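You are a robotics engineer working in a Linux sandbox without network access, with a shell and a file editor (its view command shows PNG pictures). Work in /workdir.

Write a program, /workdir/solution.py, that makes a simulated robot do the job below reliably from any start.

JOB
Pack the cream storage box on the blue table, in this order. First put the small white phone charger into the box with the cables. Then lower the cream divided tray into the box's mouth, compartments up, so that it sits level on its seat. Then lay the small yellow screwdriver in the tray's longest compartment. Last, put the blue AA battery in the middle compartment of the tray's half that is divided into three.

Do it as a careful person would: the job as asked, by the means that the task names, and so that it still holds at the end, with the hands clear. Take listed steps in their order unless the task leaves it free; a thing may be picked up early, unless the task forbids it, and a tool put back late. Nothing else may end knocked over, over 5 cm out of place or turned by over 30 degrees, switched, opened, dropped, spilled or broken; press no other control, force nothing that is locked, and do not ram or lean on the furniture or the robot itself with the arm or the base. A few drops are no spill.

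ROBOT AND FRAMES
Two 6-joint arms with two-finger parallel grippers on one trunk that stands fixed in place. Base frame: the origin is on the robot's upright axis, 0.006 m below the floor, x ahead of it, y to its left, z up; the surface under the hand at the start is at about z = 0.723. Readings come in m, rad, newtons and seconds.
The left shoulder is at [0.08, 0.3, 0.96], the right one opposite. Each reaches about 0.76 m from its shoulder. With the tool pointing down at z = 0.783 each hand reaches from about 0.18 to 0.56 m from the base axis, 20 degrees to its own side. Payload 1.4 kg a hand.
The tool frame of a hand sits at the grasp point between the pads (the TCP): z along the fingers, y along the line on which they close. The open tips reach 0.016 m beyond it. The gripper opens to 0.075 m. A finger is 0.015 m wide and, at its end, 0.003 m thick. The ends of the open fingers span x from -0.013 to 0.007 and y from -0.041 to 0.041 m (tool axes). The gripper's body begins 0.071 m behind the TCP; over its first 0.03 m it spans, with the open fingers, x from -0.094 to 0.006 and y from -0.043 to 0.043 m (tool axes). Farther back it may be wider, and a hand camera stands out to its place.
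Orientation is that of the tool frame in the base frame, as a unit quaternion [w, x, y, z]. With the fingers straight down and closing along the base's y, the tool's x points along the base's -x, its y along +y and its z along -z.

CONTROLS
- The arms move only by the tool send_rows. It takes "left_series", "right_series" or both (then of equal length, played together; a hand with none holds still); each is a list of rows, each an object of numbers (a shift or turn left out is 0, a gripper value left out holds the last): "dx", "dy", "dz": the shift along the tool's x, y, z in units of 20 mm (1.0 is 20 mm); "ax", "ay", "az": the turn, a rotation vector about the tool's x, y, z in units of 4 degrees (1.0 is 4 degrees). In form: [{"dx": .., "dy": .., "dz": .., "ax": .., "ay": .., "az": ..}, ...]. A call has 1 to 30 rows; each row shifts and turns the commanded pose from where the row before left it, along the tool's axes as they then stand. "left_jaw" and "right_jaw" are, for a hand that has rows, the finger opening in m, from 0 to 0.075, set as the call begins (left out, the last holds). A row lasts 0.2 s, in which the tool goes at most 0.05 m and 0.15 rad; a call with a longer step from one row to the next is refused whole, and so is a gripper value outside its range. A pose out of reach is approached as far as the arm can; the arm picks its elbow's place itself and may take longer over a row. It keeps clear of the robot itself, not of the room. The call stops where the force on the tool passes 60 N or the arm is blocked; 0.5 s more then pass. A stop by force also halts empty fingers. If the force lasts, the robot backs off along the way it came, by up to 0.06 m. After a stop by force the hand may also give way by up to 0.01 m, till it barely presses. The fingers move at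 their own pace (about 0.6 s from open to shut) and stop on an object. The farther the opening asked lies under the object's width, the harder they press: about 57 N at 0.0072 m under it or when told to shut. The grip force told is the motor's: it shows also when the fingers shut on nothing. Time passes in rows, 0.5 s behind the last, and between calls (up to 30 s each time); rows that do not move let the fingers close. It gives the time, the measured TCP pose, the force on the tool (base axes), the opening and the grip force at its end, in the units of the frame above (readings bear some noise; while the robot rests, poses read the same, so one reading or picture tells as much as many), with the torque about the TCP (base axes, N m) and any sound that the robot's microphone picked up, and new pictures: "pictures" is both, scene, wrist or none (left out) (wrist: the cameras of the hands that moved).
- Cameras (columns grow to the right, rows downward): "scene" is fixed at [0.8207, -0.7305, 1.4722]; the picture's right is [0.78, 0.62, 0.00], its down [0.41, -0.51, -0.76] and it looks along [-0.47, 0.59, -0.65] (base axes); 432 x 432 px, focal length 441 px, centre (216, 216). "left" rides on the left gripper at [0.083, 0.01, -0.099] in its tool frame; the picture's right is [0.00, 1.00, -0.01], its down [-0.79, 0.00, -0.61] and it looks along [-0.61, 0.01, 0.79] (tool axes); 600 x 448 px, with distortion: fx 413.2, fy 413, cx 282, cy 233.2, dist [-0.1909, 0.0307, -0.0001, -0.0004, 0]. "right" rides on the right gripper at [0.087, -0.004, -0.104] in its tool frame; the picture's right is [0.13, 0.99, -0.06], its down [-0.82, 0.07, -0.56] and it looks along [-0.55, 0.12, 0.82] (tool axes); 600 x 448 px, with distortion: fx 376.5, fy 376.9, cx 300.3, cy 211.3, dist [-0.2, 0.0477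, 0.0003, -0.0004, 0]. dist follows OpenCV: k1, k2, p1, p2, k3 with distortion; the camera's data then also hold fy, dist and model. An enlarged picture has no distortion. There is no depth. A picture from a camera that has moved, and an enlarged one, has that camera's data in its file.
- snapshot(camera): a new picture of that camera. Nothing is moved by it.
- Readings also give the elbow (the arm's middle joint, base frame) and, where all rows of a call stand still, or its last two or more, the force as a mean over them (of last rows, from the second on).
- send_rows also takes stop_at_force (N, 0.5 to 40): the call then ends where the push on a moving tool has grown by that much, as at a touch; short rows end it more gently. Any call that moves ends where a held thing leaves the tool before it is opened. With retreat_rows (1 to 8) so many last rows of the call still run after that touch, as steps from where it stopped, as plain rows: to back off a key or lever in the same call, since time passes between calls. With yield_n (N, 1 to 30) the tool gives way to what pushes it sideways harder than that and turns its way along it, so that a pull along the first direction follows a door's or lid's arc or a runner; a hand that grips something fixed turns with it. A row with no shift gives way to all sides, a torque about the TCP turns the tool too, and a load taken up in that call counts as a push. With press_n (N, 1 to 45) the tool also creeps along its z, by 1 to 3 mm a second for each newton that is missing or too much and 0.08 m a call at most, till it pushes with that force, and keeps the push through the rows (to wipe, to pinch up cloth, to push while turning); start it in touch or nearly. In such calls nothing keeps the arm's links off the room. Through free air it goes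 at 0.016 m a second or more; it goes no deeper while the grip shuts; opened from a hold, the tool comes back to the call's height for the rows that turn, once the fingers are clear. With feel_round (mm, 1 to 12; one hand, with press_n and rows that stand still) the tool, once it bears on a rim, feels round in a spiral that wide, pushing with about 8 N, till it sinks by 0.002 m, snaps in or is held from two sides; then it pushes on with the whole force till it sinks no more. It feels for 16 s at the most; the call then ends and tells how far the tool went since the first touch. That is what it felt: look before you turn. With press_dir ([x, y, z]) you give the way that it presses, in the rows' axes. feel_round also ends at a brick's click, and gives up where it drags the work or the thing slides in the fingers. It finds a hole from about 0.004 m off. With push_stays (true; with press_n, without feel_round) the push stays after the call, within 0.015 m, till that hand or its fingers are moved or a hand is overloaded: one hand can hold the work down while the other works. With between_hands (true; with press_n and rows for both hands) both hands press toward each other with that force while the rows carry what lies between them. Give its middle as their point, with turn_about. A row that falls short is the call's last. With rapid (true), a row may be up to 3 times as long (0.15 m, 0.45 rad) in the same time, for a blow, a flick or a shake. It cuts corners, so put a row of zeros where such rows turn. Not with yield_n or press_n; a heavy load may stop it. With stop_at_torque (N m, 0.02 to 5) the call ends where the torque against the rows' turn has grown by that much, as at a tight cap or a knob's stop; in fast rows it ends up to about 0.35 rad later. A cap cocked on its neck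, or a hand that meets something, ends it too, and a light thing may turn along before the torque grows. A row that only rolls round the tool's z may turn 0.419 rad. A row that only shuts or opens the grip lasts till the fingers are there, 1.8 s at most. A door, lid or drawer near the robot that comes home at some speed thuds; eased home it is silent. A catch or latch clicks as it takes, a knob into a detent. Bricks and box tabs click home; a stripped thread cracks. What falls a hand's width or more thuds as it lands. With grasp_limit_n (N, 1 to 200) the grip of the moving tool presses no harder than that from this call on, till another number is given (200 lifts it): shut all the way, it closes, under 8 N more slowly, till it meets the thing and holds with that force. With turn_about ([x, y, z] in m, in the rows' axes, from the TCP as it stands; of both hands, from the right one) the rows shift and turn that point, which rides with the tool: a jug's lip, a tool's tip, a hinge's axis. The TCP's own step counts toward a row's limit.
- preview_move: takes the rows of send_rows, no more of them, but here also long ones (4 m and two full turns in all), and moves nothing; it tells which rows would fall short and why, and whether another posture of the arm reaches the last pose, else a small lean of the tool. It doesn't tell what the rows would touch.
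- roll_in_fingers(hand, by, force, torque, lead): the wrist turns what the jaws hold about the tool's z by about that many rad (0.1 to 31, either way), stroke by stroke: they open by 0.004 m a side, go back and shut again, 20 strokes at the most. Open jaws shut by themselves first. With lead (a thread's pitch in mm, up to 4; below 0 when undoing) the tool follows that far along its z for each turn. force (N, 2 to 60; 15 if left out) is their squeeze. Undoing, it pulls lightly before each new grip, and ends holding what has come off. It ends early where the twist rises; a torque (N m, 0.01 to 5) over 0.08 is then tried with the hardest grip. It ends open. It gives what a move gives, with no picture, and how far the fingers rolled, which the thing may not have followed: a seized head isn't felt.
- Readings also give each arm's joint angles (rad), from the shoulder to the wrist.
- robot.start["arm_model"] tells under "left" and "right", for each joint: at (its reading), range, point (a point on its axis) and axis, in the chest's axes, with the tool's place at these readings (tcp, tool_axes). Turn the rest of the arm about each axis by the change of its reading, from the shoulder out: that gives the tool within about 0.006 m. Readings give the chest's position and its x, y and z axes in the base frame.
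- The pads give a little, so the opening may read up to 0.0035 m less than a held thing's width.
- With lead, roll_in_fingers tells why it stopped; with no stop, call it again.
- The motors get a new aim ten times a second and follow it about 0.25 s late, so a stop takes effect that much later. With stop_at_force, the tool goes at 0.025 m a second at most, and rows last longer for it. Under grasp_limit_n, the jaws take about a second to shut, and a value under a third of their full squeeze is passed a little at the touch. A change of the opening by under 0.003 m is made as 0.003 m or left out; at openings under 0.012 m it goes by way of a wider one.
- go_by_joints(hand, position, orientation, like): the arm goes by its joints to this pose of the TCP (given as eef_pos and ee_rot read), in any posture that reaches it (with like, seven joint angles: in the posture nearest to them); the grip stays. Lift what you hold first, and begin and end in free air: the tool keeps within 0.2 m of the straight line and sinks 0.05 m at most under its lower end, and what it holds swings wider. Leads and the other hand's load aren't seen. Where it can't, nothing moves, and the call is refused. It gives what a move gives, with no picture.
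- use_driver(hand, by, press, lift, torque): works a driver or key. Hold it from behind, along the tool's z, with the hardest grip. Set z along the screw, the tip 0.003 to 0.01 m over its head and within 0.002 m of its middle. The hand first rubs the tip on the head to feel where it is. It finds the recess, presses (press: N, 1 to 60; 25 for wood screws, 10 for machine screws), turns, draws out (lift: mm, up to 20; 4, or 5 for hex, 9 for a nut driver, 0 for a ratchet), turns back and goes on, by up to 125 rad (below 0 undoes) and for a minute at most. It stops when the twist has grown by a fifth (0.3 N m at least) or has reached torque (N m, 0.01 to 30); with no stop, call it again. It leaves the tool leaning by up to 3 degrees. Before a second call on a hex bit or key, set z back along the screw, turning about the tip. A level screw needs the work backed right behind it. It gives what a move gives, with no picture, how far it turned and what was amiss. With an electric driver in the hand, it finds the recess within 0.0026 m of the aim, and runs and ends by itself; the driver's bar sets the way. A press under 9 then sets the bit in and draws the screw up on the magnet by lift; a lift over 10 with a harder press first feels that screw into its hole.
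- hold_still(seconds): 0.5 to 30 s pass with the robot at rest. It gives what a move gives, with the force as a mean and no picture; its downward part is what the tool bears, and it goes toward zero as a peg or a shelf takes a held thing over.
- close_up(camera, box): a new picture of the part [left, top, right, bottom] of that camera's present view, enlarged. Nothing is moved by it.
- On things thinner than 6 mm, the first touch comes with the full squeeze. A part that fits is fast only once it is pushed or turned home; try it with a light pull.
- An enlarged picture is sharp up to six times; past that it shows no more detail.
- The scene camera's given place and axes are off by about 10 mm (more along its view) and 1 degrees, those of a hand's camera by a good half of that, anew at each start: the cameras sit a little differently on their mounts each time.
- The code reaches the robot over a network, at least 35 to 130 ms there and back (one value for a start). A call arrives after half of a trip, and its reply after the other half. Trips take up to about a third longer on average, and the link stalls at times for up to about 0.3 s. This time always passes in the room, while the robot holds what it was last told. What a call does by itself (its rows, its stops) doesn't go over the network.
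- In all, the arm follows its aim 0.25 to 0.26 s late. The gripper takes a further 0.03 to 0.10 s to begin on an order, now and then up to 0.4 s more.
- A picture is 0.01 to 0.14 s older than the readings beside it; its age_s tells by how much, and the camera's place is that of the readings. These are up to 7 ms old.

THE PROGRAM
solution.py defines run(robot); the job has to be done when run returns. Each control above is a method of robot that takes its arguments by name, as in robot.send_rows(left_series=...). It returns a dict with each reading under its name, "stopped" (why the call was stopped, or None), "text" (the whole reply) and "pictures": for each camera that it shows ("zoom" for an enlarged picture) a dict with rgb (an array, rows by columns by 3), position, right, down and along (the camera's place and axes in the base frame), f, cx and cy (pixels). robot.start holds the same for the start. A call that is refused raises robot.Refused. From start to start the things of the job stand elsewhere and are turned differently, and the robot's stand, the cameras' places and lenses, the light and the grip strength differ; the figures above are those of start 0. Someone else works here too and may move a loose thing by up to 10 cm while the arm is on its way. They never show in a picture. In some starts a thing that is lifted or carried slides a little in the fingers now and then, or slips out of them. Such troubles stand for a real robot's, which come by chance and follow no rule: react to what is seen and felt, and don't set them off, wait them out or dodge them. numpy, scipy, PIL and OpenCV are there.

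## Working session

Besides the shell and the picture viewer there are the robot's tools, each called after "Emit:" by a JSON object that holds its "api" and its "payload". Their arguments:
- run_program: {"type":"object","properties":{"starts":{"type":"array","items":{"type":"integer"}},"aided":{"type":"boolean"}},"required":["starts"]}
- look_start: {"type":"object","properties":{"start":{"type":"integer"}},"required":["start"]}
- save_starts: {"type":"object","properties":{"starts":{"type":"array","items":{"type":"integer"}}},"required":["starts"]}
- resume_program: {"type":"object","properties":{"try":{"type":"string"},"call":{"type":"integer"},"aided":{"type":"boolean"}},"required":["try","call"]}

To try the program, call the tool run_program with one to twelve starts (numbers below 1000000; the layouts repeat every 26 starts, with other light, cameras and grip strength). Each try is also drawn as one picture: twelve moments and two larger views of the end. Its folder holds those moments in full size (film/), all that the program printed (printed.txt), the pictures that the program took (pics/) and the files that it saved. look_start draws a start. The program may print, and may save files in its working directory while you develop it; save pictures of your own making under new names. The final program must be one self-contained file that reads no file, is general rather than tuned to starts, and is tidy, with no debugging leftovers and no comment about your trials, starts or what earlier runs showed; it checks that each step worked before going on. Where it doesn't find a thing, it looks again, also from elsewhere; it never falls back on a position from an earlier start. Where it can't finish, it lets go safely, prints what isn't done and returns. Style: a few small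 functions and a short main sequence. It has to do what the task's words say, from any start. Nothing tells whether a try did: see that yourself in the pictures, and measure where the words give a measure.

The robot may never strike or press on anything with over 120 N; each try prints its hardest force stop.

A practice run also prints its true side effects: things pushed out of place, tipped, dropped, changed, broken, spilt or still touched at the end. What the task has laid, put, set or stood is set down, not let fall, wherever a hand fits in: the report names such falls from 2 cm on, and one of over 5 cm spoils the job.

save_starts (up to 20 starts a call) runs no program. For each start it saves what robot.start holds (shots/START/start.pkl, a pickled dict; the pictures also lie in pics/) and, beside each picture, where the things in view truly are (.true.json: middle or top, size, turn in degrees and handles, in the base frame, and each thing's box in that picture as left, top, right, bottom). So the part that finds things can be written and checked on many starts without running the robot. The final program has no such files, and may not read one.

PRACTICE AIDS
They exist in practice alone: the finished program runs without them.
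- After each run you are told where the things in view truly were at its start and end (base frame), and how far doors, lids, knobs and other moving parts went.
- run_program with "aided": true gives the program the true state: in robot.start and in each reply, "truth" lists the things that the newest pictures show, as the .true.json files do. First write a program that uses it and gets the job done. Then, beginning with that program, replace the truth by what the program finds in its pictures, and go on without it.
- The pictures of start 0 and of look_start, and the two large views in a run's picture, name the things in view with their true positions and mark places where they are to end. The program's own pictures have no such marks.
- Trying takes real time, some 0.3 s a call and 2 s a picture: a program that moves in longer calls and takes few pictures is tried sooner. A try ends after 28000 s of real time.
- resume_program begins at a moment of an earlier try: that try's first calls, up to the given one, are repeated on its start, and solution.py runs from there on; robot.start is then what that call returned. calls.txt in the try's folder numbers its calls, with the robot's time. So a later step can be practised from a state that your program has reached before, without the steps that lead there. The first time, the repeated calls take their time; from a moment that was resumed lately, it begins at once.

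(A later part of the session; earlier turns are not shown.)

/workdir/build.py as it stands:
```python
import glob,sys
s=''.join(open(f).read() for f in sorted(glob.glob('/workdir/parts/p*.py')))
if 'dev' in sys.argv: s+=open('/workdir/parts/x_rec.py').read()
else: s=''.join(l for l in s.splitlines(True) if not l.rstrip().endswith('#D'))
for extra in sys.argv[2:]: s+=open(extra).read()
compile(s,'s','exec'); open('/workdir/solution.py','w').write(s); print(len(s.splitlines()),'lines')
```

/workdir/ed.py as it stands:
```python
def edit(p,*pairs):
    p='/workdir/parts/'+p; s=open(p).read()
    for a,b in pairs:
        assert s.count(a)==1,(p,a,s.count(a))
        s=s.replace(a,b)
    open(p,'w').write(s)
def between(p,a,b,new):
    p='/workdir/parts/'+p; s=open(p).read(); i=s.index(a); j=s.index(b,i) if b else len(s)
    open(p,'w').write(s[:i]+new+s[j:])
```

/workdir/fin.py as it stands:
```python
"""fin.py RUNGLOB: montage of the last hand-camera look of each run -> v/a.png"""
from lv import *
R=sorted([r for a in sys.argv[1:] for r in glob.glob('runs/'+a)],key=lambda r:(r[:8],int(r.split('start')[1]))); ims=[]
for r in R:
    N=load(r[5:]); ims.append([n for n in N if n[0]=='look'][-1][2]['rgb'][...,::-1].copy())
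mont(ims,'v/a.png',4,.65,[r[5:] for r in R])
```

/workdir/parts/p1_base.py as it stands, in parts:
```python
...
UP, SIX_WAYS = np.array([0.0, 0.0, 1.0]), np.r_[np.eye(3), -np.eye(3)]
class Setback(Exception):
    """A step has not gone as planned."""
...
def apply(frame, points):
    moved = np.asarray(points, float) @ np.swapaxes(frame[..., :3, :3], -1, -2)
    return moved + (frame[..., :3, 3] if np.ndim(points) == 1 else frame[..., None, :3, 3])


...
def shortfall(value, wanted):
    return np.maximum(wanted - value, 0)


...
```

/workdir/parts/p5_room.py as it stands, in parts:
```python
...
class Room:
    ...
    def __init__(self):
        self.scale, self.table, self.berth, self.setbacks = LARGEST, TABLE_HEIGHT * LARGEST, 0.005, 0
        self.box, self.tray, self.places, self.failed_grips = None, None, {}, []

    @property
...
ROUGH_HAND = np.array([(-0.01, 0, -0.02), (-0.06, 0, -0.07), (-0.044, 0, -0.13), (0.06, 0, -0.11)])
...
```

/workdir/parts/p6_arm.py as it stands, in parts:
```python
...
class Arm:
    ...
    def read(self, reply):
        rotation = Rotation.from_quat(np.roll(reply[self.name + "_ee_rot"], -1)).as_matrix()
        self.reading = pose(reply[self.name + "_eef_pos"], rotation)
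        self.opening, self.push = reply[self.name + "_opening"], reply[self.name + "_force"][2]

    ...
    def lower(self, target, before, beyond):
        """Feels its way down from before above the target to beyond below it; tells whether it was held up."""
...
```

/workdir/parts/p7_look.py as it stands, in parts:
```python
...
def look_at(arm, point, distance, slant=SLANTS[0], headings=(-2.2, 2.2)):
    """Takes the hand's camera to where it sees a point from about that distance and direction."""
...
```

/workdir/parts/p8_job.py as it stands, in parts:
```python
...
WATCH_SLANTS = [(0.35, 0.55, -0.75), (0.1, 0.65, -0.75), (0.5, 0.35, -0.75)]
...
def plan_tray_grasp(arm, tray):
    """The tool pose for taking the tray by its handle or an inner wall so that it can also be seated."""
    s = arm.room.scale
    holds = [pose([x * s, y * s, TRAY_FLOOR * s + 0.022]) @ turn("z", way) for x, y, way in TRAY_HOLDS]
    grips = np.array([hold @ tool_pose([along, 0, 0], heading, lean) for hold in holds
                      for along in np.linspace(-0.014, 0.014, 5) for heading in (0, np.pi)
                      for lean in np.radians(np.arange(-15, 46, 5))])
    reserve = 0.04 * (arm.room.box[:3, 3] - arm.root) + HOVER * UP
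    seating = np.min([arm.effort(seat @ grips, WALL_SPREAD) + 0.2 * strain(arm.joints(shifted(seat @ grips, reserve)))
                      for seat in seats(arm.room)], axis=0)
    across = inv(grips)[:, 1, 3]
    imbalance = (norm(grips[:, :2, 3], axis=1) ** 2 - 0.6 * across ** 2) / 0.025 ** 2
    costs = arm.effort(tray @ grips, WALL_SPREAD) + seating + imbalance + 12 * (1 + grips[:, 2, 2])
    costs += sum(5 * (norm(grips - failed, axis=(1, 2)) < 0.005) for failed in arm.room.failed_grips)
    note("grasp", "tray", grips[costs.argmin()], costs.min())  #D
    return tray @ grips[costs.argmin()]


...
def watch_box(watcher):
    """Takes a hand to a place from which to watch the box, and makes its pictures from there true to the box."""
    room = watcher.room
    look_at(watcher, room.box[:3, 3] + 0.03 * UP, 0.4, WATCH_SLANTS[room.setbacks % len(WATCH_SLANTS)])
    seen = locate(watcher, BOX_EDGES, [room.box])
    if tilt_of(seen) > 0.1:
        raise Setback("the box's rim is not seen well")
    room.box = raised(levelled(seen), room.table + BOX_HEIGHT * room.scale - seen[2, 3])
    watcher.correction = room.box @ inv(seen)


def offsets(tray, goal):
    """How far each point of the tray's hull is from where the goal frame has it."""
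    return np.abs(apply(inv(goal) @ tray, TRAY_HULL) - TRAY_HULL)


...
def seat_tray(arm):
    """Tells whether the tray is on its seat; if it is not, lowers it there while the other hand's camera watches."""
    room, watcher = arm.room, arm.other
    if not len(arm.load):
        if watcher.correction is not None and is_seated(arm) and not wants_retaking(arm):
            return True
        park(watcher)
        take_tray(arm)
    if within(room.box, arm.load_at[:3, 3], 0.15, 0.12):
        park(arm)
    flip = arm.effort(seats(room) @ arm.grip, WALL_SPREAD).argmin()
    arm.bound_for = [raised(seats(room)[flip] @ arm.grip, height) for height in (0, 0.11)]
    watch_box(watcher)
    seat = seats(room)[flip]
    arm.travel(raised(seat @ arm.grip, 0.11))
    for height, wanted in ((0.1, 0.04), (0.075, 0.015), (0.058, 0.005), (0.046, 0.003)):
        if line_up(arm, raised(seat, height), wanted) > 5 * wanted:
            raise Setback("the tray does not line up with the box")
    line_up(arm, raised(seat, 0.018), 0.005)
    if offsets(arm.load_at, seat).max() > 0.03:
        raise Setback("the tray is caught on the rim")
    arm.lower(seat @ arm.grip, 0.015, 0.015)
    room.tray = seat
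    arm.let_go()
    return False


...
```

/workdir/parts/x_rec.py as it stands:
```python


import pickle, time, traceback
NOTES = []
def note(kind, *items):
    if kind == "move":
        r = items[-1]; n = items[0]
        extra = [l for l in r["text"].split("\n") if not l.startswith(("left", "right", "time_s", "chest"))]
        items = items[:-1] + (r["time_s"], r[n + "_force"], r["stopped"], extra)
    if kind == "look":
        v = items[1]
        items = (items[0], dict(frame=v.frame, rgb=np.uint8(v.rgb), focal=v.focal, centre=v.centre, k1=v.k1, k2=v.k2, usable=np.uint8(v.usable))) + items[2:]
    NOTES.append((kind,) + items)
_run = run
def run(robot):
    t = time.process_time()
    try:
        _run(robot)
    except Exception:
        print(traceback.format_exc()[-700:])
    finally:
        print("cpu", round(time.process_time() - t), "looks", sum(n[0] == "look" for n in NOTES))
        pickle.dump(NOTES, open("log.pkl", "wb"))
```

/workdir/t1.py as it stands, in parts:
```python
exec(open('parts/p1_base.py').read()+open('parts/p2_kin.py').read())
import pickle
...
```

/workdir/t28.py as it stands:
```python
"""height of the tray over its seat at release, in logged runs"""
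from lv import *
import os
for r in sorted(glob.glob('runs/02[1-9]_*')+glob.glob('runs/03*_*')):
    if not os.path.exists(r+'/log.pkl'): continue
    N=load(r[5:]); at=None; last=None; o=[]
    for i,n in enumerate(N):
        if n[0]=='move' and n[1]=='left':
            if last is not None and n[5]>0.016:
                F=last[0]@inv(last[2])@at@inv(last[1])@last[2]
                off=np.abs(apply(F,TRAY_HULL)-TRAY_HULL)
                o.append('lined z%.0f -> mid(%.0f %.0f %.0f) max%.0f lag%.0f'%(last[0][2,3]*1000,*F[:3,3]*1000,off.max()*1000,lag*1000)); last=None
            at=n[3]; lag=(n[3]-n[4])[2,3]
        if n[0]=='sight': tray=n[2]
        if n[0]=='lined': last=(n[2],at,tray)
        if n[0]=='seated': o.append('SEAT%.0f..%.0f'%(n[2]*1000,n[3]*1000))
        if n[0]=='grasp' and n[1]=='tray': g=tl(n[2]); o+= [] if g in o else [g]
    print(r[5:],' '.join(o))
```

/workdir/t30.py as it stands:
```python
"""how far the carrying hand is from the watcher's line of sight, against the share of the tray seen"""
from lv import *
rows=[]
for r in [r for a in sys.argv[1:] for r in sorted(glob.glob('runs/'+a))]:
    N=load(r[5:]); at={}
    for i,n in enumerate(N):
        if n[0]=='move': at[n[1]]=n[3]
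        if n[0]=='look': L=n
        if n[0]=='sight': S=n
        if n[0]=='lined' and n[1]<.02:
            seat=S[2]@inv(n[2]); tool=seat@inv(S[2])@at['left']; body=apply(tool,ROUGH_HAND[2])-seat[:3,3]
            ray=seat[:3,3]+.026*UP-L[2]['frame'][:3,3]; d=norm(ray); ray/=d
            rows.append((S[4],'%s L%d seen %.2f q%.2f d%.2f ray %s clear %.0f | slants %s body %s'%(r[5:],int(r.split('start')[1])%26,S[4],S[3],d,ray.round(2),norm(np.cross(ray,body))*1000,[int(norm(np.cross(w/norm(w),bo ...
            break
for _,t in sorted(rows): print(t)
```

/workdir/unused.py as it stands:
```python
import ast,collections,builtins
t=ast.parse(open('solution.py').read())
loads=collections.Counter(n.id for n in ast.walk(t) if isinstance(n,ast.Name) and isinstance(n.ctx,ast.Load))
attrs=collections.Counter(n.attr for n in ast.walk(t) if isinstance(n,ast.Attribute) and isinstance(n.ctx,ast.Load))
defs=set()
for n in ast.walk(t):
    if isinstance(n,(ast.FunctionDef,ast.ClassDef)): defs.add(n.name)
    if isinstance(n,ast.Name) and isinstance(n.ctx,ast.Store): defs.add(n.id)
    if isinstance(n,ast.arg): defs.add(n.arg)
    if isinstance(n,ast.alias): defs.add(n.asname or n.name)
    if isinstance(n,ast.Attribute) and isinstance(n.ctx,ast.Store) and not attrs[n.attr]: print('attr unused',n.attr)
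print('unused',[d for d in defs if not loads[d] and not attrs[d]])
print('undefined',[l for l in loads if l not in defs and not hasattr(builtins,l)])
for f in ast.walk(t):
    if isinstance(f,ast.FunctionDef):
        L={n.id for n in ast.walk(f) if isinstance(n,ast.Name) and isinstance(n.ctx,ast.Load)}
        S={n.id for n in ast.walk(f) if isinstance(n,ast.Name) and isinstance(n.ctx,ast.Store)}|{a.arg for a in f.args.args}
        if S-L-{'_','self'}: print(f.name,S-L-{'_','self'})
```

```bash
cd /workdir && python - <<'E'
from ed import *
edit('p8_job.py',
("""    costs += sum(5 * (norm(grips - failed, axis=(1, 2)) < 0.005) for failed in arm.room.failed_grips)
""","""    costs += sum(8 * (norm((grips - failed)[:, :3, 3], axis=1) < 0.005) for failed in arm.room.failed_grips)
"""),
('''    """Takes a hand to a place from which to watch the box, and makes its pictures from there true to the box."""
    room = watcher.room
    look_at(watcher, room.box[:3, 3] + 0.03 * UP, 0.4, WATCH_SLANTS[room.setbacks % len(WATCH_SLANTS)])
''','''    """Takes a hand to where it will see the box past the other, and makes its pictures from there true to the box."""
    room = watcher.room
    other_hand = apply(watcher.other.bound_for[0], ROUGH_HAND[2]) - room.box[:3, 3]
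    slants = sorted(WATCH_SLANTS, key=lambda slant: shortfall(norm(np.cross(slant, other_hand)), 0.07))
    look_at(watcher, room.box[:3, 3] + 0.03 * UP, 0.4, slants[next(room.watches) % len(slants)])
'''),
("""    if offsets(arm.load_at, seat).max() > 0.03:
        raise Setback("the tray is caught on the rim")
    arm.lower(seat @ arm.grip, 0.015, 0.015)
""","""    arm.lower(seat @ arm.grip, 0.04, 0.015)
    if offsets(arm.load_at, seat).max() > 0.016:
        raise Setback("the tray does not go down onto its seat")
"""))
edit('p5_room.py',("""        self.box, self.tray, self.places, self.failed_grips = None, None, {}, []
""","""        self.box, self.tray, self.places = None, None, {}
        self.failed_grips, self.watches = [], itertools.count()
"""))
s=open('parts/p1_base.py').read().rstrip('\n')+'\n'; open('parts/p1_base.py','w').write(s)
E
python build.py dev; python -c "
for s in (263,289,315,270,296,274,300): print(s%26,end=' ')"
```

```text
1277 lines
3 3 3 10 10 14 14 
```

Emit:
{"api": "run_program", "payload": {"starts": [263,289,315,270,296,274,300]}}

```text
start 263: the program ran to its end; ended at 298 s after 185 calls; force stops 0; side effects: none; picture: runs/029_start263/film.png
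truly, at the start (base frame, m): phone charger middle [0.344, -0.296, 0.717], turned 112.0 degrees; divided tray middle [0.484, 0.315, 0.726], turned 159.0 degrees; tray seat in the storage box's mouth top [0.508, -0.041, 0.822], turned -6.0 degrees; small screwdriver middle [0.544, -0.393, 0.713], turned 123.0 degrees; long tray compartment top [0.469, 0.361, 0.71], turned 159.0 degrees; aa battery middle [0.489, -0.296, 0.714], turned -97.0 degrees; middle tray compartment top [0.464, 0.283, 0.71], turned 159.0 degrees; coiled cable USB plug middle [0.436, -0.119, 0.776], turned -172.0 degrees; black audio cable middle [0.468, -0.121, 0.775]; grey cable middle [0.46, -0.117, 0.768]; first audio cable jack middle [0.479, -0.078, 0.782], turned -68.0 degrees; laptop power adapter middle [0.53, -0.093, 0.782], turned -97.0 degrees; monitor power adapter middle [0.463, -0.073, 0.754], turned 85.0 degrees; thin black cable middle [0.477, -0.066, 0.772]; coiled cable jack middle [0.449, -0.047, 0.784], turned 11.0 degrees; coiled black cable middle [0.483, -0.051, 0.783]
truly, at the end (base frame, m): divided tray middle [0.508, -0.041, 0.841], turned 84.0 degrees; tray seat in the storage box's mouth top [0.508, -0.041, 0.822], turned -6.0 degrees; small screwdriver middle [0.548, -0.004, 0.831], turned 106.0 degrees; long tray compartment top [0.549, -0.014, 0.825], turned 84.0 degrees; aa battery middle [0.479, -0.025, 0.832], turned -37.0 degrees; middle tray compartment top [0.472, -0.029, 0.825], turned 84.0 degrees
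truly, parts that move: blower switch slides from 0 (shut) to 8 (open) mm: -0 at the start, -0 to -0 on the way, -0 at the end; left lid latch turns from 0 (shut) to 100 (open) degrees: 0.2 at the start, 0.2 to 0.2 on the way, 0.2 at the end; lid carry handle turns from 0 (shut) to 180 (open) degrees: -0 at the start, -0 to -0 on the way, -0 at the end; right lid latch turns from 0 (shut) to 100 (open) degrees: 91.8 at the start, 91.8 to 91.8 on the way, 91.8 at the end
The box is packed.
cpu 35 looks 34

start 289: the program ran to its end; ended at 339 s after 195 calls; force stops 0; side effects: none; picture: runs/029_start289/film.png
truly, at the start (base frame, m): phone charger middle [0.344, -0.296, 0.717], turned 112.0 degrees; divided tray middle [0.484, 0.315, 0.726], turned 159.0 degrees; tray seat in the storage box's mouth top [0.508, -0.041, 0.822], turned -6.0 degrees; small screwdriver middle [0.544, -0.393, 0.713], turned 123.0 degrees; long tray compartment top [0.469, 0.361, 0.71], turned 159.0 degrees; aa battery middle [0.489, -0.296, 0.714], turned -97.0 degrees; middle tray compartment top [0.464, 0.283, 0.71], turned 159.0 degrees; coiled cable USB plug middle [0.436, -0.119, 0.776], turned -172.0 degrees; black audio cable middle [0.468, -0.121, 0.775]; grey cable middle [0.46, -0.117, 0.768]; grey cable USB plug middle [0.489, -0.117, 0.779], turned -93.0 degrees; first audio cable jack middle [0.479, -0.078, 0.782], turned -67.0 degrees; laptop power adapter middle [0.531, -0.093, 0.782], turned -97.0 degrees; monitor power adapter middle [0.463, -0.072, 0.754], turned 85.0 degrees; thin black cable middle [0.477, -0.066, 0.772]; coiled cable jack middle [0.449, -0.047, 0.784], turned 11.0 degrees
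truly, at the end (base frame, m): divided tray middle [0.507, -0.042, 0.841], turned 84.0 degrees; tray seat in the storage box's mouth top [0.508, -0.041, 0.822], turned -6.0 degrees; small screwdriver middle [0.551, -0.009, 0.831], turned 104.0 degrees; long tray compartment top [0.547, -0.016, 0.825], turned 84.0 degrees; aa battery middle [0.473, -0.034, 0.832], turned -33.0 degrees; middle tray compartment top [0.471, -0.031, 0.825], turned 84.0 degrees
truly, parts that move: blower switch slides from 0 (shut) to 8 (open) mm: -0 at the start, -0 to -0 on the way, -0 at the end; left lid latch turns from 0 (shut) to 100 (open) degrees: 0.1 at the start, 0.1 to 0.1 on the way, 0.1 at the end; lid carry handle turns from 0 (shut) to 180 (open) degrees: -0 at the start, -0 to -0 on the way, -0 at the end; right lid latch turns from 0 (shut) to 100 (open) degrees: 92 at the start, 92 to 92 on the way, 92 at the end
The box is packed.
cpu 33 looks 33

start 315: the program ran to its end; ended at 290 s after 187 calls; force stops 0; side effects: none; picture: runs/029_start315/film.png
truly, at the start (base frame, m): phone charger middle [0.344, -0.296, 0.717], turned 112.0 degrees; divided tray middle [0.484, 0.315, 0.726], turned 159.0 degrees; tray seat in the storage box's mouth top [0.508, -0.041, 0.822], turned -6.0 degrees; small screwdriver middle [0.544, -0.393, 0.713], turned 123.0 degrees; long tray compartment top [0.469, 0.361, 0.71], turned 159.0 degrees; aa battery middle [0.489, -0.296, 0.714], turned -97.0 degrees; middle tray compartment top [0.464, 0.283, 0.71], turned 159.0 degrees; laptop power adapter middle [0.53, -0.093, 0.782], turned -97.0 degrees; monitor power adapter middle [0.463, -0.073, 0.754], turned 85.0 degrees; thin black cable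 middle [0.477, -0.066, 0.772]; coiled black cable middle [0.483, -0.051, 0.783]; router power adapter middle [0.521, -0.08, 0.754], turned 85.0 degrees; storage box middle [0.508, -0.041, 0.782], turned -6.0 degrees; wide paint brush middle [0.652, -0.316, 0.714], turned -96.0 degrees; blower cord middle [0.531, 0.034, 0.781]; hot air blower middle [0.517, 0.031, 0.767], turned -2.0 degrees
truly, at the end (base frame, m): divided tray middle [0.507, -0.043, 0.841], turned 84.0 degrees; tray seat in the storage box's mouth top [0.508, -0.041, 0.822], turned -6.0 degrees; small screwdriver middle [0.556, -0.018, 0.831], turned 106.0 degrees; long tray compartment top [0.548, -0.016, 0.825], turned 84.0 degrees; aa battery middle [0.472, -0.033, 0.832], turned -47.0 degrees; middle tray compartment top [0.471, -0.031, 0.825], turned 84.0 degrees
truly, parts that move: blower switch slides from 0 (shut) to 8 (open) mm: -0 at the start, -0 to -0 on the way, -0 at the end; left lid latch turns from 0 (shut) to 100 (open) degrees: 0.2 at the start, 0.2 to 0.2 on the way, 0.2 at the end; lid carry handle turns from 0 (shut) to 180 (open) degrees: -0 at the start, -0 to -0 on the way, -0 at the end; right lid latch turns from 0 (shut) to 100 (open) degrees: 91.7 at the start, 91.7 to 91.7 on the way, 91.7 at the end
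The box is packed.
cpu 33 looks 31

start 270: the program ran to its end; ended at 314 s after 195 calls; force stops 0; side effects: none; picture: runs/029_start270/film.png
truly, at the start (base frame, m): phone charger middle [0.386, -0.326, 0.786], turned -18.0 degrees; divided tray middle [0.479, 0.352, 0.795], turned 93.0 degrees; tray seat in the storage box's mouth top [0.453, -0.003, 0.902], turned 160.0 degrees; small screwdriver middle [0.48, -0.452, 0.781], turned 74.0 degrees; aa battery middle [0.37, -0.222, 0.783], turned 132.0 degrees; middle tray compartment top [0.437, 0.358, 0.778], turned 93.0 degrees; blower cord middle [0.409, -0.078, 0.855]; hot air blower middle [0.425, -0.078, 0.841], turned 165.0 degrees; grey cable USB plug middle [0.492, 0.075, 0.854], turned 73.0 degrees; laptop power adapter middle [0.441, 0.059, 0.857], turned 70.0 degrees; black audio cable middle [0.516, 0.074, 0.849]; grey cable middle [0.523, 0.068, 0.841]; router power adapter middle [0.448, 0.043, 0.827], turned -109.0 degrees; coiled cable USB plug middle [0.549, 0.064, 0.85], turned -5.0 degrees; modem middle [0.452, -0.04, 0.795], turned -110.0 degrees; first audio cable jack middle [0.493, 0.03, 0.858], turned 100.0 degrees
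truly, at the end (base frame, m): divided tray middle [0.454, -0.001, 0.923], turned 71.0 degrees; tray seat in the storage box's mouth top [0.453, -0.003, 0.902], turned 160.0 degrees; small screwdriver middle [0.503, 0.021, 0.911], turned 101.0 degrees; long tray compartment top [0.504, 0.017, 0.905], turned 71.0 degrees; aa battery middle [0.417, 0.019, 0.913], turned 130.0 degrees; middle tray compartment top [0.418, 0.02, 0.905], turned 71.0 degrees
truly, parts that move: blower switch slides from 0 (shut) to 9 (open) mm: -0 at the start, -0 to -0 on the way, -0 at the end; blower fan turns from 0 (shut) to 360 (open) degrees: 0 at the start, 0 to 0 on the way, 0 at the end
The box is packed.
cpu 38 looks 36

start 296: the program ran to its end; ended at 339 s after 198 calls; force stops 0; side effects: none; picture: runs/029_start296/film.png
truly, at the start (base frame, m): phone charger middle [0.386, -0.326, 0.786], turned -18.0 degrees; divided tray middle [0.479, 0.352, 0.795], turned 93.0 degrees; tray seat in the storage box's mouth top [0.453, -0.003, 0.902], turned 160.0 degrees; small screwdriver middle [0.48, -0.452, 0.781], turned 74.0 degrees; long tray compartment top [0.518, 0.388, 0.778], turned 93.0 degrees; aa battery middle [0.37, -0.222, 0.783], turned 132.0 degrees; middle tray compartment top [0.437, 0.358, 0.778], turned 93.0 degrees; blower cord middle [0.409, -0.077, 0.855]; hot air blower middle [0.425, -0.078, 0.841], turned 164.0 degrees; laptop power adapter middle [0.441, 0.059, 0.857], turned 70.0 degrees; blower plug middle [0.398, -0.017, 0.844], turned -54.0 degrees; storage box middle [0.453, -0.003, 0.857], turned 160.0 degrees; wide paint brush middle [0.688, -0.322, 0.783], turned -91.0 degrees; coiled black cable middle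 [0.482, 0.002, 0.859]; storage box lid middle [0.734, 0.272, 0.801], turned -92.0 degrees; left lid latch middle [0.738, 0.423, 0.787], turned to 0.1 degrees (shut 0.0, open 100.0)
truly, at the end (base frame, m): divided tray middle [0.453, -0.001, 0.923], turned 71.0 degrees; tray seat in the storage box's mouth top [0.453, -0.003, 0.902], turned 160.0 degrees
truly, parts that move: left lid latch turns from 0 (shut) to 100 (open) degrees: 0.1 at the start, 0.1 to 0.1 on the way, 0.1 at the end; lid carry handle turns from 0 (shut) to 180 (open) degrees: -0 at the start, -0 to -0 on the way, -0 at the end; blower switch slides from 0 (shut) to 9 (open) mm: -0 at the start, -0 to -0 on the way, -0 at the end; blower fan turns from 0 (shut) to 360 (open) degrees: 0 at the start, 0 to 0 on the way, -0 at the end; right lid latch turns from 0 (shut) to 100 (open) degrees: 87 at the start, 87 to 87 on the way, 87 at the end
The box is packed.
cpu 41 looks 39

start 274: the program ran to its end; ended at 317 s after 206 calls; force stops 0; side effects: none; picture: runs/029_start274/film.png
truly, at the start (base frame, m): phone charger middle [0.387, -0.201, 0.718], turned 63.0 degrees; divided tray middle [0.397, 0.312, 0.726], turned -139.0 degrees; tray seat in the storage box's mouth top [0.445, 0.035, 0.825], turned 0.0 degrees; small screwdriver middle [0.465, -0.335, 0.713], turned 86.0 degrees; aa battery middle [0.461, -0.252, 0.714], turned 167.0 degrees; middle tray compartment top [0.416, 0.278, 0.71], turned -139.0 degrees; blower cord middle [0.46, 0.114, 0.782]; hot air blower middle [0.446, 0.11, 0.769], turned 3.0 degrees; blower plug middle [0.488, 0.065, 0.772], turned 143.0 degrees; black audio cable middle [0.414, -0.051, 0.777]; grey cable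 middle [0.406, -0.048, 0.769]; grey cable USB plug middle [0.435, -0.045, 0.781], turned -87.0 degrees; modem middle [0.434, 0.068, 0.726], turned 90.0 degrees; storage box middle [0.445, 0.035, 0.783], turned 0.0 degrees; coiled black cable middle [0.42, 0.022, 0.785]; coiled cable jack middle [0.386, 0.022, 0.786], turned 18.0 degrees
truly, at the end (base frame, m): divided tray middle [0.445, 0.036, 0.844], turned 90.0 degrees; tray seat in the storage box's mouth top [0.445, 0.035, 0.825], turned 0.0 degrees; small screwdriver middle [0.484, 0.07, 0.834], turned 106.0 degrees; long tray compartment top [0.484, 0.068, 0.828], turned 90.0 degrees; aa battery middle [0.413, 0.039, 0.835], turned -22.0 degrees
truly, parts that move: blower switch slides from 0 (shut) to 9 (open) mm: -0 at the start, -0 to -0 on the way, -0 at the end; blower fan turns from 0 (shut) to 360 (open) degrees: 0 at the start, 0 to 0 on the way, -0 at the end
The box is packed.
cpu 35 looks 37

start 300: the program ran to its end; ended at 354 s after 219 calls; force stops 0; side effects: none; picture: runs/029_start300/film.png
truly, at the start (base frame, m): phone charger middle [0.387, -0.201, 0.718], turned 63.0 degrees; divided tray middle [0.397, 0.312, 0.726], turned -139.0 degrees; tray seat in the storage box's mouth top [0.445, 0.035, 0.825], turned 0.0 degrees; small screwdriver middle [0.465, -0.335, 0.713], turned 86.0 degrees; long tray compartment top [0.348, 0.32, 0.71], turned -139.0 degrees; aa battery middle [0.461, -0.252, 0.714], turned 167.0 degrees; middle tray compartment top [0.416, 0.278, 0.71], turned -139.0 degrees; blower cord middle [0.46, 0.114, 0.782]; hot air blower middle [0.446, 0.11, 0.769], turned 4.0 degrees; black audio cable middle [0.414,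 -0.051, 0.777]; blower plug middle [0.488, 0.065, 0.772], turned 144.0 degrees; modem middle [0.434, 0.068, 0.726], turned 90.0 degrees; storage box middle [0.445, 0.035, 0.783], turned 0.0 degrees; storage box lid middle [0.655, 0.325, 0.731], turned -87.0 degrees; coiled black cable middle [0.42, 0.022, 0.785]; laptop power adapter middle [0.474, -0.015, 0.784], turned -91.0 degrees
truly, at the end (base frame, m): divided tray middle [0.445, 0.036, 0.844], turned 90.0 degrees; small screwdriver middle [0.487, 0.075, 0.834], turned 113.0 degrees
truly, parts that move: lid carry handle turns from 0 (shut) to 180 (open) degrees: -0 at the start, -0 to -0 on the way, -0 at the end; blower switch slides from 0 (shut) to 9 (open) mm: -0 at the start, -0 to -0 on the way, -0 at the end; blower fan turns from 0 (shut) to 360 (open) degrees: -0 at the start, -0 to -0 on the way, -0 at the end; left lid latch turns from 0 (shut) to 100 (open) degrees: 0.1 at the start, 0.1 to 0.1 on the way, 0.1 at the end
Setback: the fingers missed it
The box is packed.
cpu 41 looks 44
```

```bash
cd /workdir && python sm.py '029_*'; python t30.py '029*'; python t28.py | grep 029_; python fin.py '029_*'
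```

```text
029_start263 s0.937/0.937 c1.1 s0.9 b1.2 45Gct0c0 c3.2 c1.1 57Gct0c0 c0.4 z+3 c2.5 (-2,-1) probe-7 c-1.1 116Gt[-38 23 -13 h-90 t35]c4 L88:10/4 L73:1/0 L61:2/0 L45:1/0 L30:7/1 L22:3/0 SEAT-1..2 s0.4 191Gst12c1 s0.4 z+3 s0.8 (-5,-2) probe-8 s-2.0 b0.4 251Gbt0c0 b0.9 z-3 b1.9 (-3,0) <280tray q0.80/0.60> probe-10 b-1.7 | lag 22@205 F14@69 
029_start270 s1.026/1.026 c1.1 b4.6 43Gct0c0 c0.2 b4.2 z+5 c1.0 (-1,0) <71box q0.99/0.34> probe18 probe-7 c-0.0 b0.9 116Gt[-41 27 -16 h-90 t25]c3 L93:11/1 L75:4/0 L57:2/1 L53:4/1 L51:3/0 L19:2/0 SEAT-0..1 s3.4 s1.3 213Gst0c1 s0.6 z-0 s0.8 (-2,-0) probe-9 s-2.2 b0.6 270Gbt0c0 b0.6 z-0 b1.6 (2,0) probe-10 b-1.5 | lag 21@312 F14@300 
029_start274 s0.952/0.952 s0.8 b1.6 c1.2 48Gct12c0 c0.3 c0.5 z-4 c1.6 (2,3) probe12 probe-14 c-0.4 126Gt[3 0 -13 h180 t5]c0 L97:22/3 <160tray q0.79/0.56> L80:7/3 L57:9/3 L51:5/1 L57:1/0 L46:1/0 L19:1/0 SEAT0..1 s0.2 215Gst0c0 s0.5 z-4 s0.7 (1,-0) probe-9 s-2.2 b0.7 275Gbt0c0 b0.9 z+0 b2.0 (-2,-0) probe-13 b-1.6 | lag 22@112 F14@157 
029_start289 s0.937/0.937 c1.1 s1.0 b2.5 44Gct0c0 c1.1 z+5 c2.5 (3,1) probe12 probe-13 c-1.5 120Gt[-38 23 -13 h-90 t35]c4 L92:10/1 L87:7/1 L63:2/0 L36:6/1 L51:3/1 L46:1/0 L19:2/0 SEAT-3..-0 s0.7 199Gst12c1 s1.2 z+2 s0.9 (-6,1) <226tray q0.98/0.35> probe-9 s-0.9 b1.0 258Gbt0c0 b0.8 z-4 b1.7 (-3,4) probe-9 b-1.9 | lag 23@87 F15@143 
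029_start296 s1.027/1.027 c1.1 b3.2 43Gct0c1 c0.0 b4.7 z+4 c1.0 (-3,0) probe-7 c4.6 b1.3 s5.1 c4.5 s0.7 c3.6 c-0.2 140Gt[-41 27 -16 h-90 t25]c3 L92:11/1 L75:3/1 L57:3/1 L50:3/0 L16:2/0 SEAT-1..2 s0.0 221Gst0c1 s1.1 z-0 s1.3 (-3,-4) <249tray q0.99/0.34> probe-11 s-0.1 b0.4 280Gbt0c0 b0.5 z+0 b1.3 (-2,0) probe-10 b-2.0 | lag 20@92 F14@108 
029_start300 s0.952/0.952 c4.1 s0.8 b1.3 c1.3 48Gct12c0 c2.9 c0.5 z-3 c1.2 (-6,-8) probe-16 c-1.1 117Gt[3 0 -13 h180 t5]c0 <146tray q0.78/0.57> L99:25/0 L77:11/4 L56:2/1 L45:2/0 L29:7/1 L20:2/1 SEAT1..2 s0.2 200Gst0c1 s1.3 z-5 s1.4 (1,1) probe-8 s-2.2 b0.6 259Gbt0c0 b1.0 z+1 b4.1 (-1,-1) **281 the fingers missed it** b2.5 303Gbt0c0 b0.8 b1.3 z+1 b2.8 (-4,1) probe-12 b-1.3 | lag 20@351 F13@339 
029_start315 s0.938/0.938 c1.1 s0.8 b1.5 45Gct0c0 c1.2 z+3 c2.8 (2,-0) probe-13 c-1.1 105Gt[-38 24 -13 h-90 t35]c4 L93:13/1 L92:10/1 L58:2/0 L45:1/0 L18:2/0 SEAT-1..1 s0.2 172Gst12c1 s-0.1 z+3 s0.7 (-2,0) probe2 probe-0 s0.7 b0.3 244Gbt0c0 b0.8 z-3 b1.9 (-2,-4) <273tray q0.78/0.67> probe-10 b-1.5 | lag 20@259 F15@211 
029_start289 L3 seen 0.38 q0.98 d0.42 ray [ 0.21  0.8  -0.57] clear 88 | slants [41, 71, 20] body [-64. -45. 129.]
029_start300 L14 seen 0.43 q0.97 d0.40 ray [ 0.51  0.44 -0.74] clear 61 | slants [47, 37, 60] body [ -4. -49. 114.]
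029_start315 L3 seen 0.45 q0.96 d0.41 ray [ 0.25  0.83 -0.5 ] clear 96 | slants [45, 74, 20] body [-66. -41. 128.]
029_start263 L3 seen 0.49 q0.93 d0.43 ray [ 0.16  0.8  -0.58] clear 99 | slants [51, 81, 20] body [-73. -37. 127.]
029_start270 L10 seen 0.50 q0.91 d0.41 ray [ 0.2   0.77 -0.61] clear 89 | slants [53, 76, 33] body [-56. -29. 128.]
029_start274 L14 seen 0.50 q0.92 d0.40 ray [ 0.51  0.41 -0.76] clear 68 | slants [52, 37, 68] body [  0. -57. 119.]
029_start296 L10 seen 0.50 q0.83 d0.40 ray [ 0.16  0.75 -0.64] clear 87 | slants [53, 76, 33] body [-56. -28. 127.]
029_start263 [-38 23 -13 h-90 t35] lined z22 -> mid(-1 -1 2) max3 lag5 SEAT-1..2
029_start270 [-41 27 -16 h-90 t25] lined z19 -> mid(-0 -1 0) max2 lag6 SEAT-0..1
029_start274 [3 0 -13 h180 t5] lined z19 -> mid(1 -0 -1) max2 lag5 SEAT0..1
029_start289 [-38 23 -13 h-90 t35] lined z19 -> mid(-1 -1 -2) max3 lag9 SEAT-3..-0
029_start296 [-41 27 -16 h-90 t25] lined z16 -> mid(-1 1 0) max2 lag-3 SEAT-1..2
029_start300 [3 0 -13 h180 t5] lined z20 -> mid(0 -1 1) max1 lag9 SEAT1..2
029_start315 [-38 24 -13 h-90 t35] lined z18 -> mid(-0 -1 -2) max3 lag14 SEAT-1..1
```

View /workdir/v/a.png

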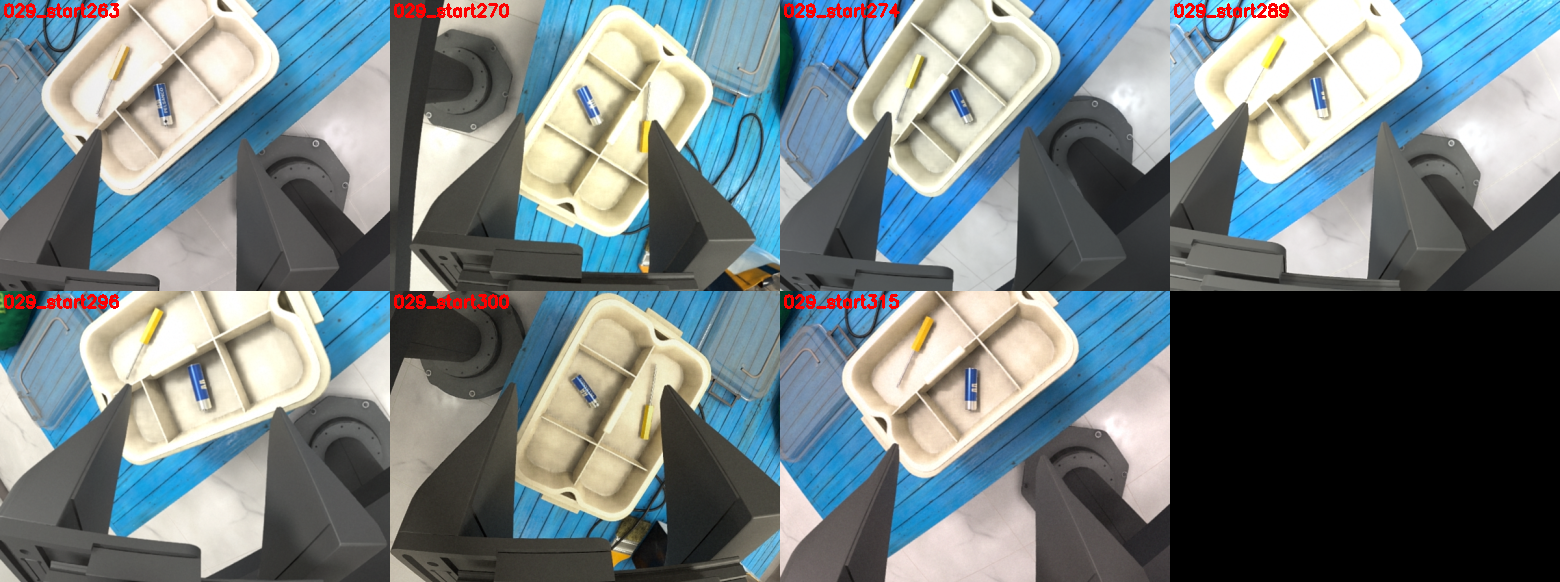

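```bash
cd /workdir && python build.py && cp solution.py final_b.py && awk 'length>120' solution.py; python unused.py; grep -n "note(\|#D\|truth\|open(\|pickle\|sleep" solution.py; grep -n "#" solution.py; python -m pyflakes solution.py 2>&1 | head; python -c "import solution"; cat parts/p4b_things.py
```

```text
1235 lines
unused ['__init__', '_']
undefined ['setback']
is_white {'ground'}
24:# ---------------------------------------------------------------- poses (4 x 4 matrices, singly or in stacks)
124:# ---------------------------------------------------------------- arm kinematics
128:JOINT_LOW = np.array([-2.4, -1.2, 0.58, -1.515, -1.5, -2.04])  # the elbow stays well short of straight
169:# ---------------------------------------------------------------- cameras
240:# ---------------------------------------------------------------- box and tray, found by their edges
264:# Proportions at scale 1. The frame of the box or tray is in the middle of its rim, x along the long side.
344:# ---------------------------------------------------------------- small things, found by colour and shape
459:# ---------------------------------------------------------------- free space
525:# Parts of the hand as balls: rows of x, y, z and radius in the tool frame.
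552:# ---------------------------------------------------------------- arms
744:# ---------------------------------------------------------------- looking for things
880:# ---------------------------------------------------------------- handling the small things
1059:# ---------------------------------------------------------------- handling the tray
1181:# ---------------------------------------------------------------- the job
python3.13: No module named pyflakes


# ---------------------------------------------------------------- small things, found by colour and shape

def disk(width):
    return cv2.getStructuringElement(cv2.MORPH_ELLIPSE, (width, width))


def warmth(rgb):
    """From about -0.6 for the blue table through 0 for grey to 0.7 for yellow."""
    return (rgb[..., :2].mean(-1) - rgb[..., 2]) / (rgb.max(-1) + 10)


def is_blue(rgb):
    return (warmth(rgb) < -0.15) & (rgb[..., 2] > 30)


def is_white(rgb, ground, strict):
    return (warmth(rgb) > (-0.25, -0.08, -0.1)[strict]) & (warmth(rgb) < 0.3) & (rgb[..., 0] > (50, 75, 75)[strict])


def is_yellow(rgb, ground, strict):
    least = np.maximum(warmth(ground) + (0.13, 0.25, 0)[strict], (0.08, 0.2, 0.42)[strict])
    return (warmth(rgb) > least) & (rgb[..., 1] > 0.5 * rgb[..., 0] + 15)


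def is_deep_blue(rgb, ground, strict):
    def violet(colour):
        return (colour[..., 2] - colour[..., 1]) / (np.ptp(colour, axis=-1) + 5)

    dark_blue = is_blue(rgb) & (warmth(rgb) < -0.22) & (rgb[..., 1] < (2, 2, 0.68)[strict] * ground[..., 1])
    on_blue = dark_blue & (violet(rgb) > violet(ground) + (0.055, 0.09, 0.1)[strict])
    return np.where(is_blue(ground), on_blue, warmth(rgb) < warmth(ground) - (0.2, 0.3, 0.4)[strict])


class Thing:
    """A body with its long axis along x, and thin metal parts (the tail) at its +x end."""

    def __init__(self, name, colour, size, squareness, tail):
        self.name, self.colour, self.tail = name, colour, np.array(tail, float)
        self.length, self.width, self.height = size
        angles = np.arange(16) * np.pi / 8
        ring = np.c_[np.cos(angles), np.sin(angles)]
        ring = np.sign(ring) * np.abs(ring) ** (1 / squareness) * size[1:] / 2
        self.body = np.array([(end * self.length / 2, y, z) for end in (-1, 1) for y, z in ring])
        spine = np.linspace(-0.5, 0.5, 6) * (self.length - 0.7 * self.height)
        self.balls = np.r_[vector(spine, 0, 0, self.height / 2), vector(*self.tail.T, 0.002)]
        self.middle = (self.tail[:, 0].max() - self.length / 2) / 2
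        self.points = np.r_[self.body[::2], self.tail]  #D


CHARGER = Thing("charger", is_white, (0.032, 0.026, 0.022), 2.2,
                [(x, y, 0) for x in np.linspace(0.021, 0.032, 4) for y in (-0.0095, 0.0095)])
SCREWDRIVER = Thing("screwdriver", is_yellow, (0.046, 0.0115, 0.0115), 1,
                    [(x, 0, 0) for x in np.linspace(0.03, 0.071, 8)])
BATTERY = Thing("battery", is_deep_blue, (0.039, 0.014, 0.014), 1,
                [(x, y, 0.003) for x in (0.024, 0.028) for y in (-0.003, 0.003)])
WAYS = np.c_[np.cos(np.arange(24) * np.pi / 12), np.sin(np.arange(24) * np.pi / 12)]


def match_outline(view, thing, outline, level, metal_at, likely_yaw):
    """The misfit of the thing's shape to a blob's outline, and the frame in which it is least."""
    def seen_on_level(points):
        return (view.eye + (points - view.eye) * (level - view.eye[2]) / (points[..., 2:] - view.eye[2]))[..., :2]

    yaw, size = (grid.ravel() for grid in np.meshgrid(np.radians(np.arange(0, 360, 2)), np.arange(0.7, 1.3, 0.04)))
    frames = pose(np.r_[outline.mean(0), level]) @ turn("z", yaw)
    resize = pose(rotation=size[:, None, None] * np.eye(3))
    bounds = (outline @ WAYS.T).max(0) + 0.0005
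    excess = bounds - (seen_on_level(apply(frames @ resize, thing.body)) @ WAYS.T).max(1)
    shift = excess @ WAYS / 12
    excess -= shift @ WAYS.T
    frames = shifted(frames, vector(*shift.T, 0))
    tail = seen_on_level(apply(frames @ resize, thing.tail))
    shows = (tail @ WAYS.T - bounds).max(-1) > 0.001
    metal = (metal_at(tail) * shows).sum(1) / (shows.sum(1) + 1)
    misfit = excess.std(1) / 0.001 + np.abs(excess.mean(1)) / 0.002 + ((size - 1) / 0.2) ** 2 + 2 * (1 - metal)
    grazing = (norm(view.eye - frames[0, :3, 3]) / (view.eye[2] - level)) ** 2
    best = np.argmin(misfit + 0.6 * grazing * (np.cos(yaw - likely_yaw) < 0.7))
    return misfit[best], frames[best]


def blobs_of(thing, top, ground):
    """Hull and filled share of each blob of the thing's colour and rough size in a top view with 1 mm pixels."""
    for strict in (0, 1, 2):
        mask = cv2.morphologyEx(np.uint8(thing.colour(top, ground, strict)), cv2.MORPH_OPEN, disk(3))
        mask = cv2.morphologyEx(mask, cv2.MORPH_CLOSE, disk(1 if thing is CHARGER else (11, 11, 25)[strict]))
        mask = cv2.morphologyEx(mask, cv2.MORPH_OPEN, disk(2 * int(thing.width * 250) + 1))
        for contour in cv2.findContours(mask, cv2.RETR_LIST, cv2.CHAIN_APPROX_NONE)[0]:
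            hull = cv2.convexHull(contour)
            if 0.3 < cv2.contourArea(hull) * 1e-6 / (thing.length * thing.width) < 4:
                yield hull[:, 0], cv2.contourArea(contour) / cv2.contourArea(hull)


def find_thing(view, thing, centre, extent, likely_yaw, on_table):
    """Candidates (misfit, frame) for a thing that lies on a level floor within extent of centre, best first."""
    level = centre[2] + thing.height / 2
    grid = level_grid(pose([centre[0], centre[1], level]), extent, extent, 0.001)
    pixels = view.project(grid)
    top, usable = sample(cv2.GaussianBlur(view.rgb, (0, 0), 0.7), pixels), sample(view.usable, pixels) > 0.99
    bare = usable & (is_blue(top) == on_table)
    if not bare.any():
        return []
    top[~usable] = usual = np.median(top[bare], axis=0)
    ground = np.float32(cv2.medianBlur(np.uint8(np.where(bare[..., None], top, usual)), 51))
    metal = cv2.dilate(np.clip(((top - ground)[..., 0] * (1 if on_table else -1) - 10) / 40, 0, 1), disk(3))
    plain, vivid = np.where(usable, bare, 0.5), thing.colour(top, ground, 2)
    found = []
    for hull, filled in blobs_of(thing, top, ground):
        misfit, frame = match_outline(view, thing, grid[hull[:, 1], hull[:, 0], :2], level,
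                                      lambda places: sample(metal, (places - grid[0, 0, :2]) * 1000), likely_yaw)
        inside = cv2.fillConvexPoly(np.zeros(usable.shape, np.uint8), hull, 1)
        around = cv2.dilate(inside, np.ones((17, 17))) > cv2.dilate(inside, np.ones((5, 5)))
        flaws = shortfall(np.array([vivid[inside > 0].mean(), filled, plain[around].mean()]), [0.25, 0.85, 0.85])
        found.append((misfit + flaws @ [20, 8, 8], frame))
    return sorted(found, key=lambda candidate: candidate[0])
```

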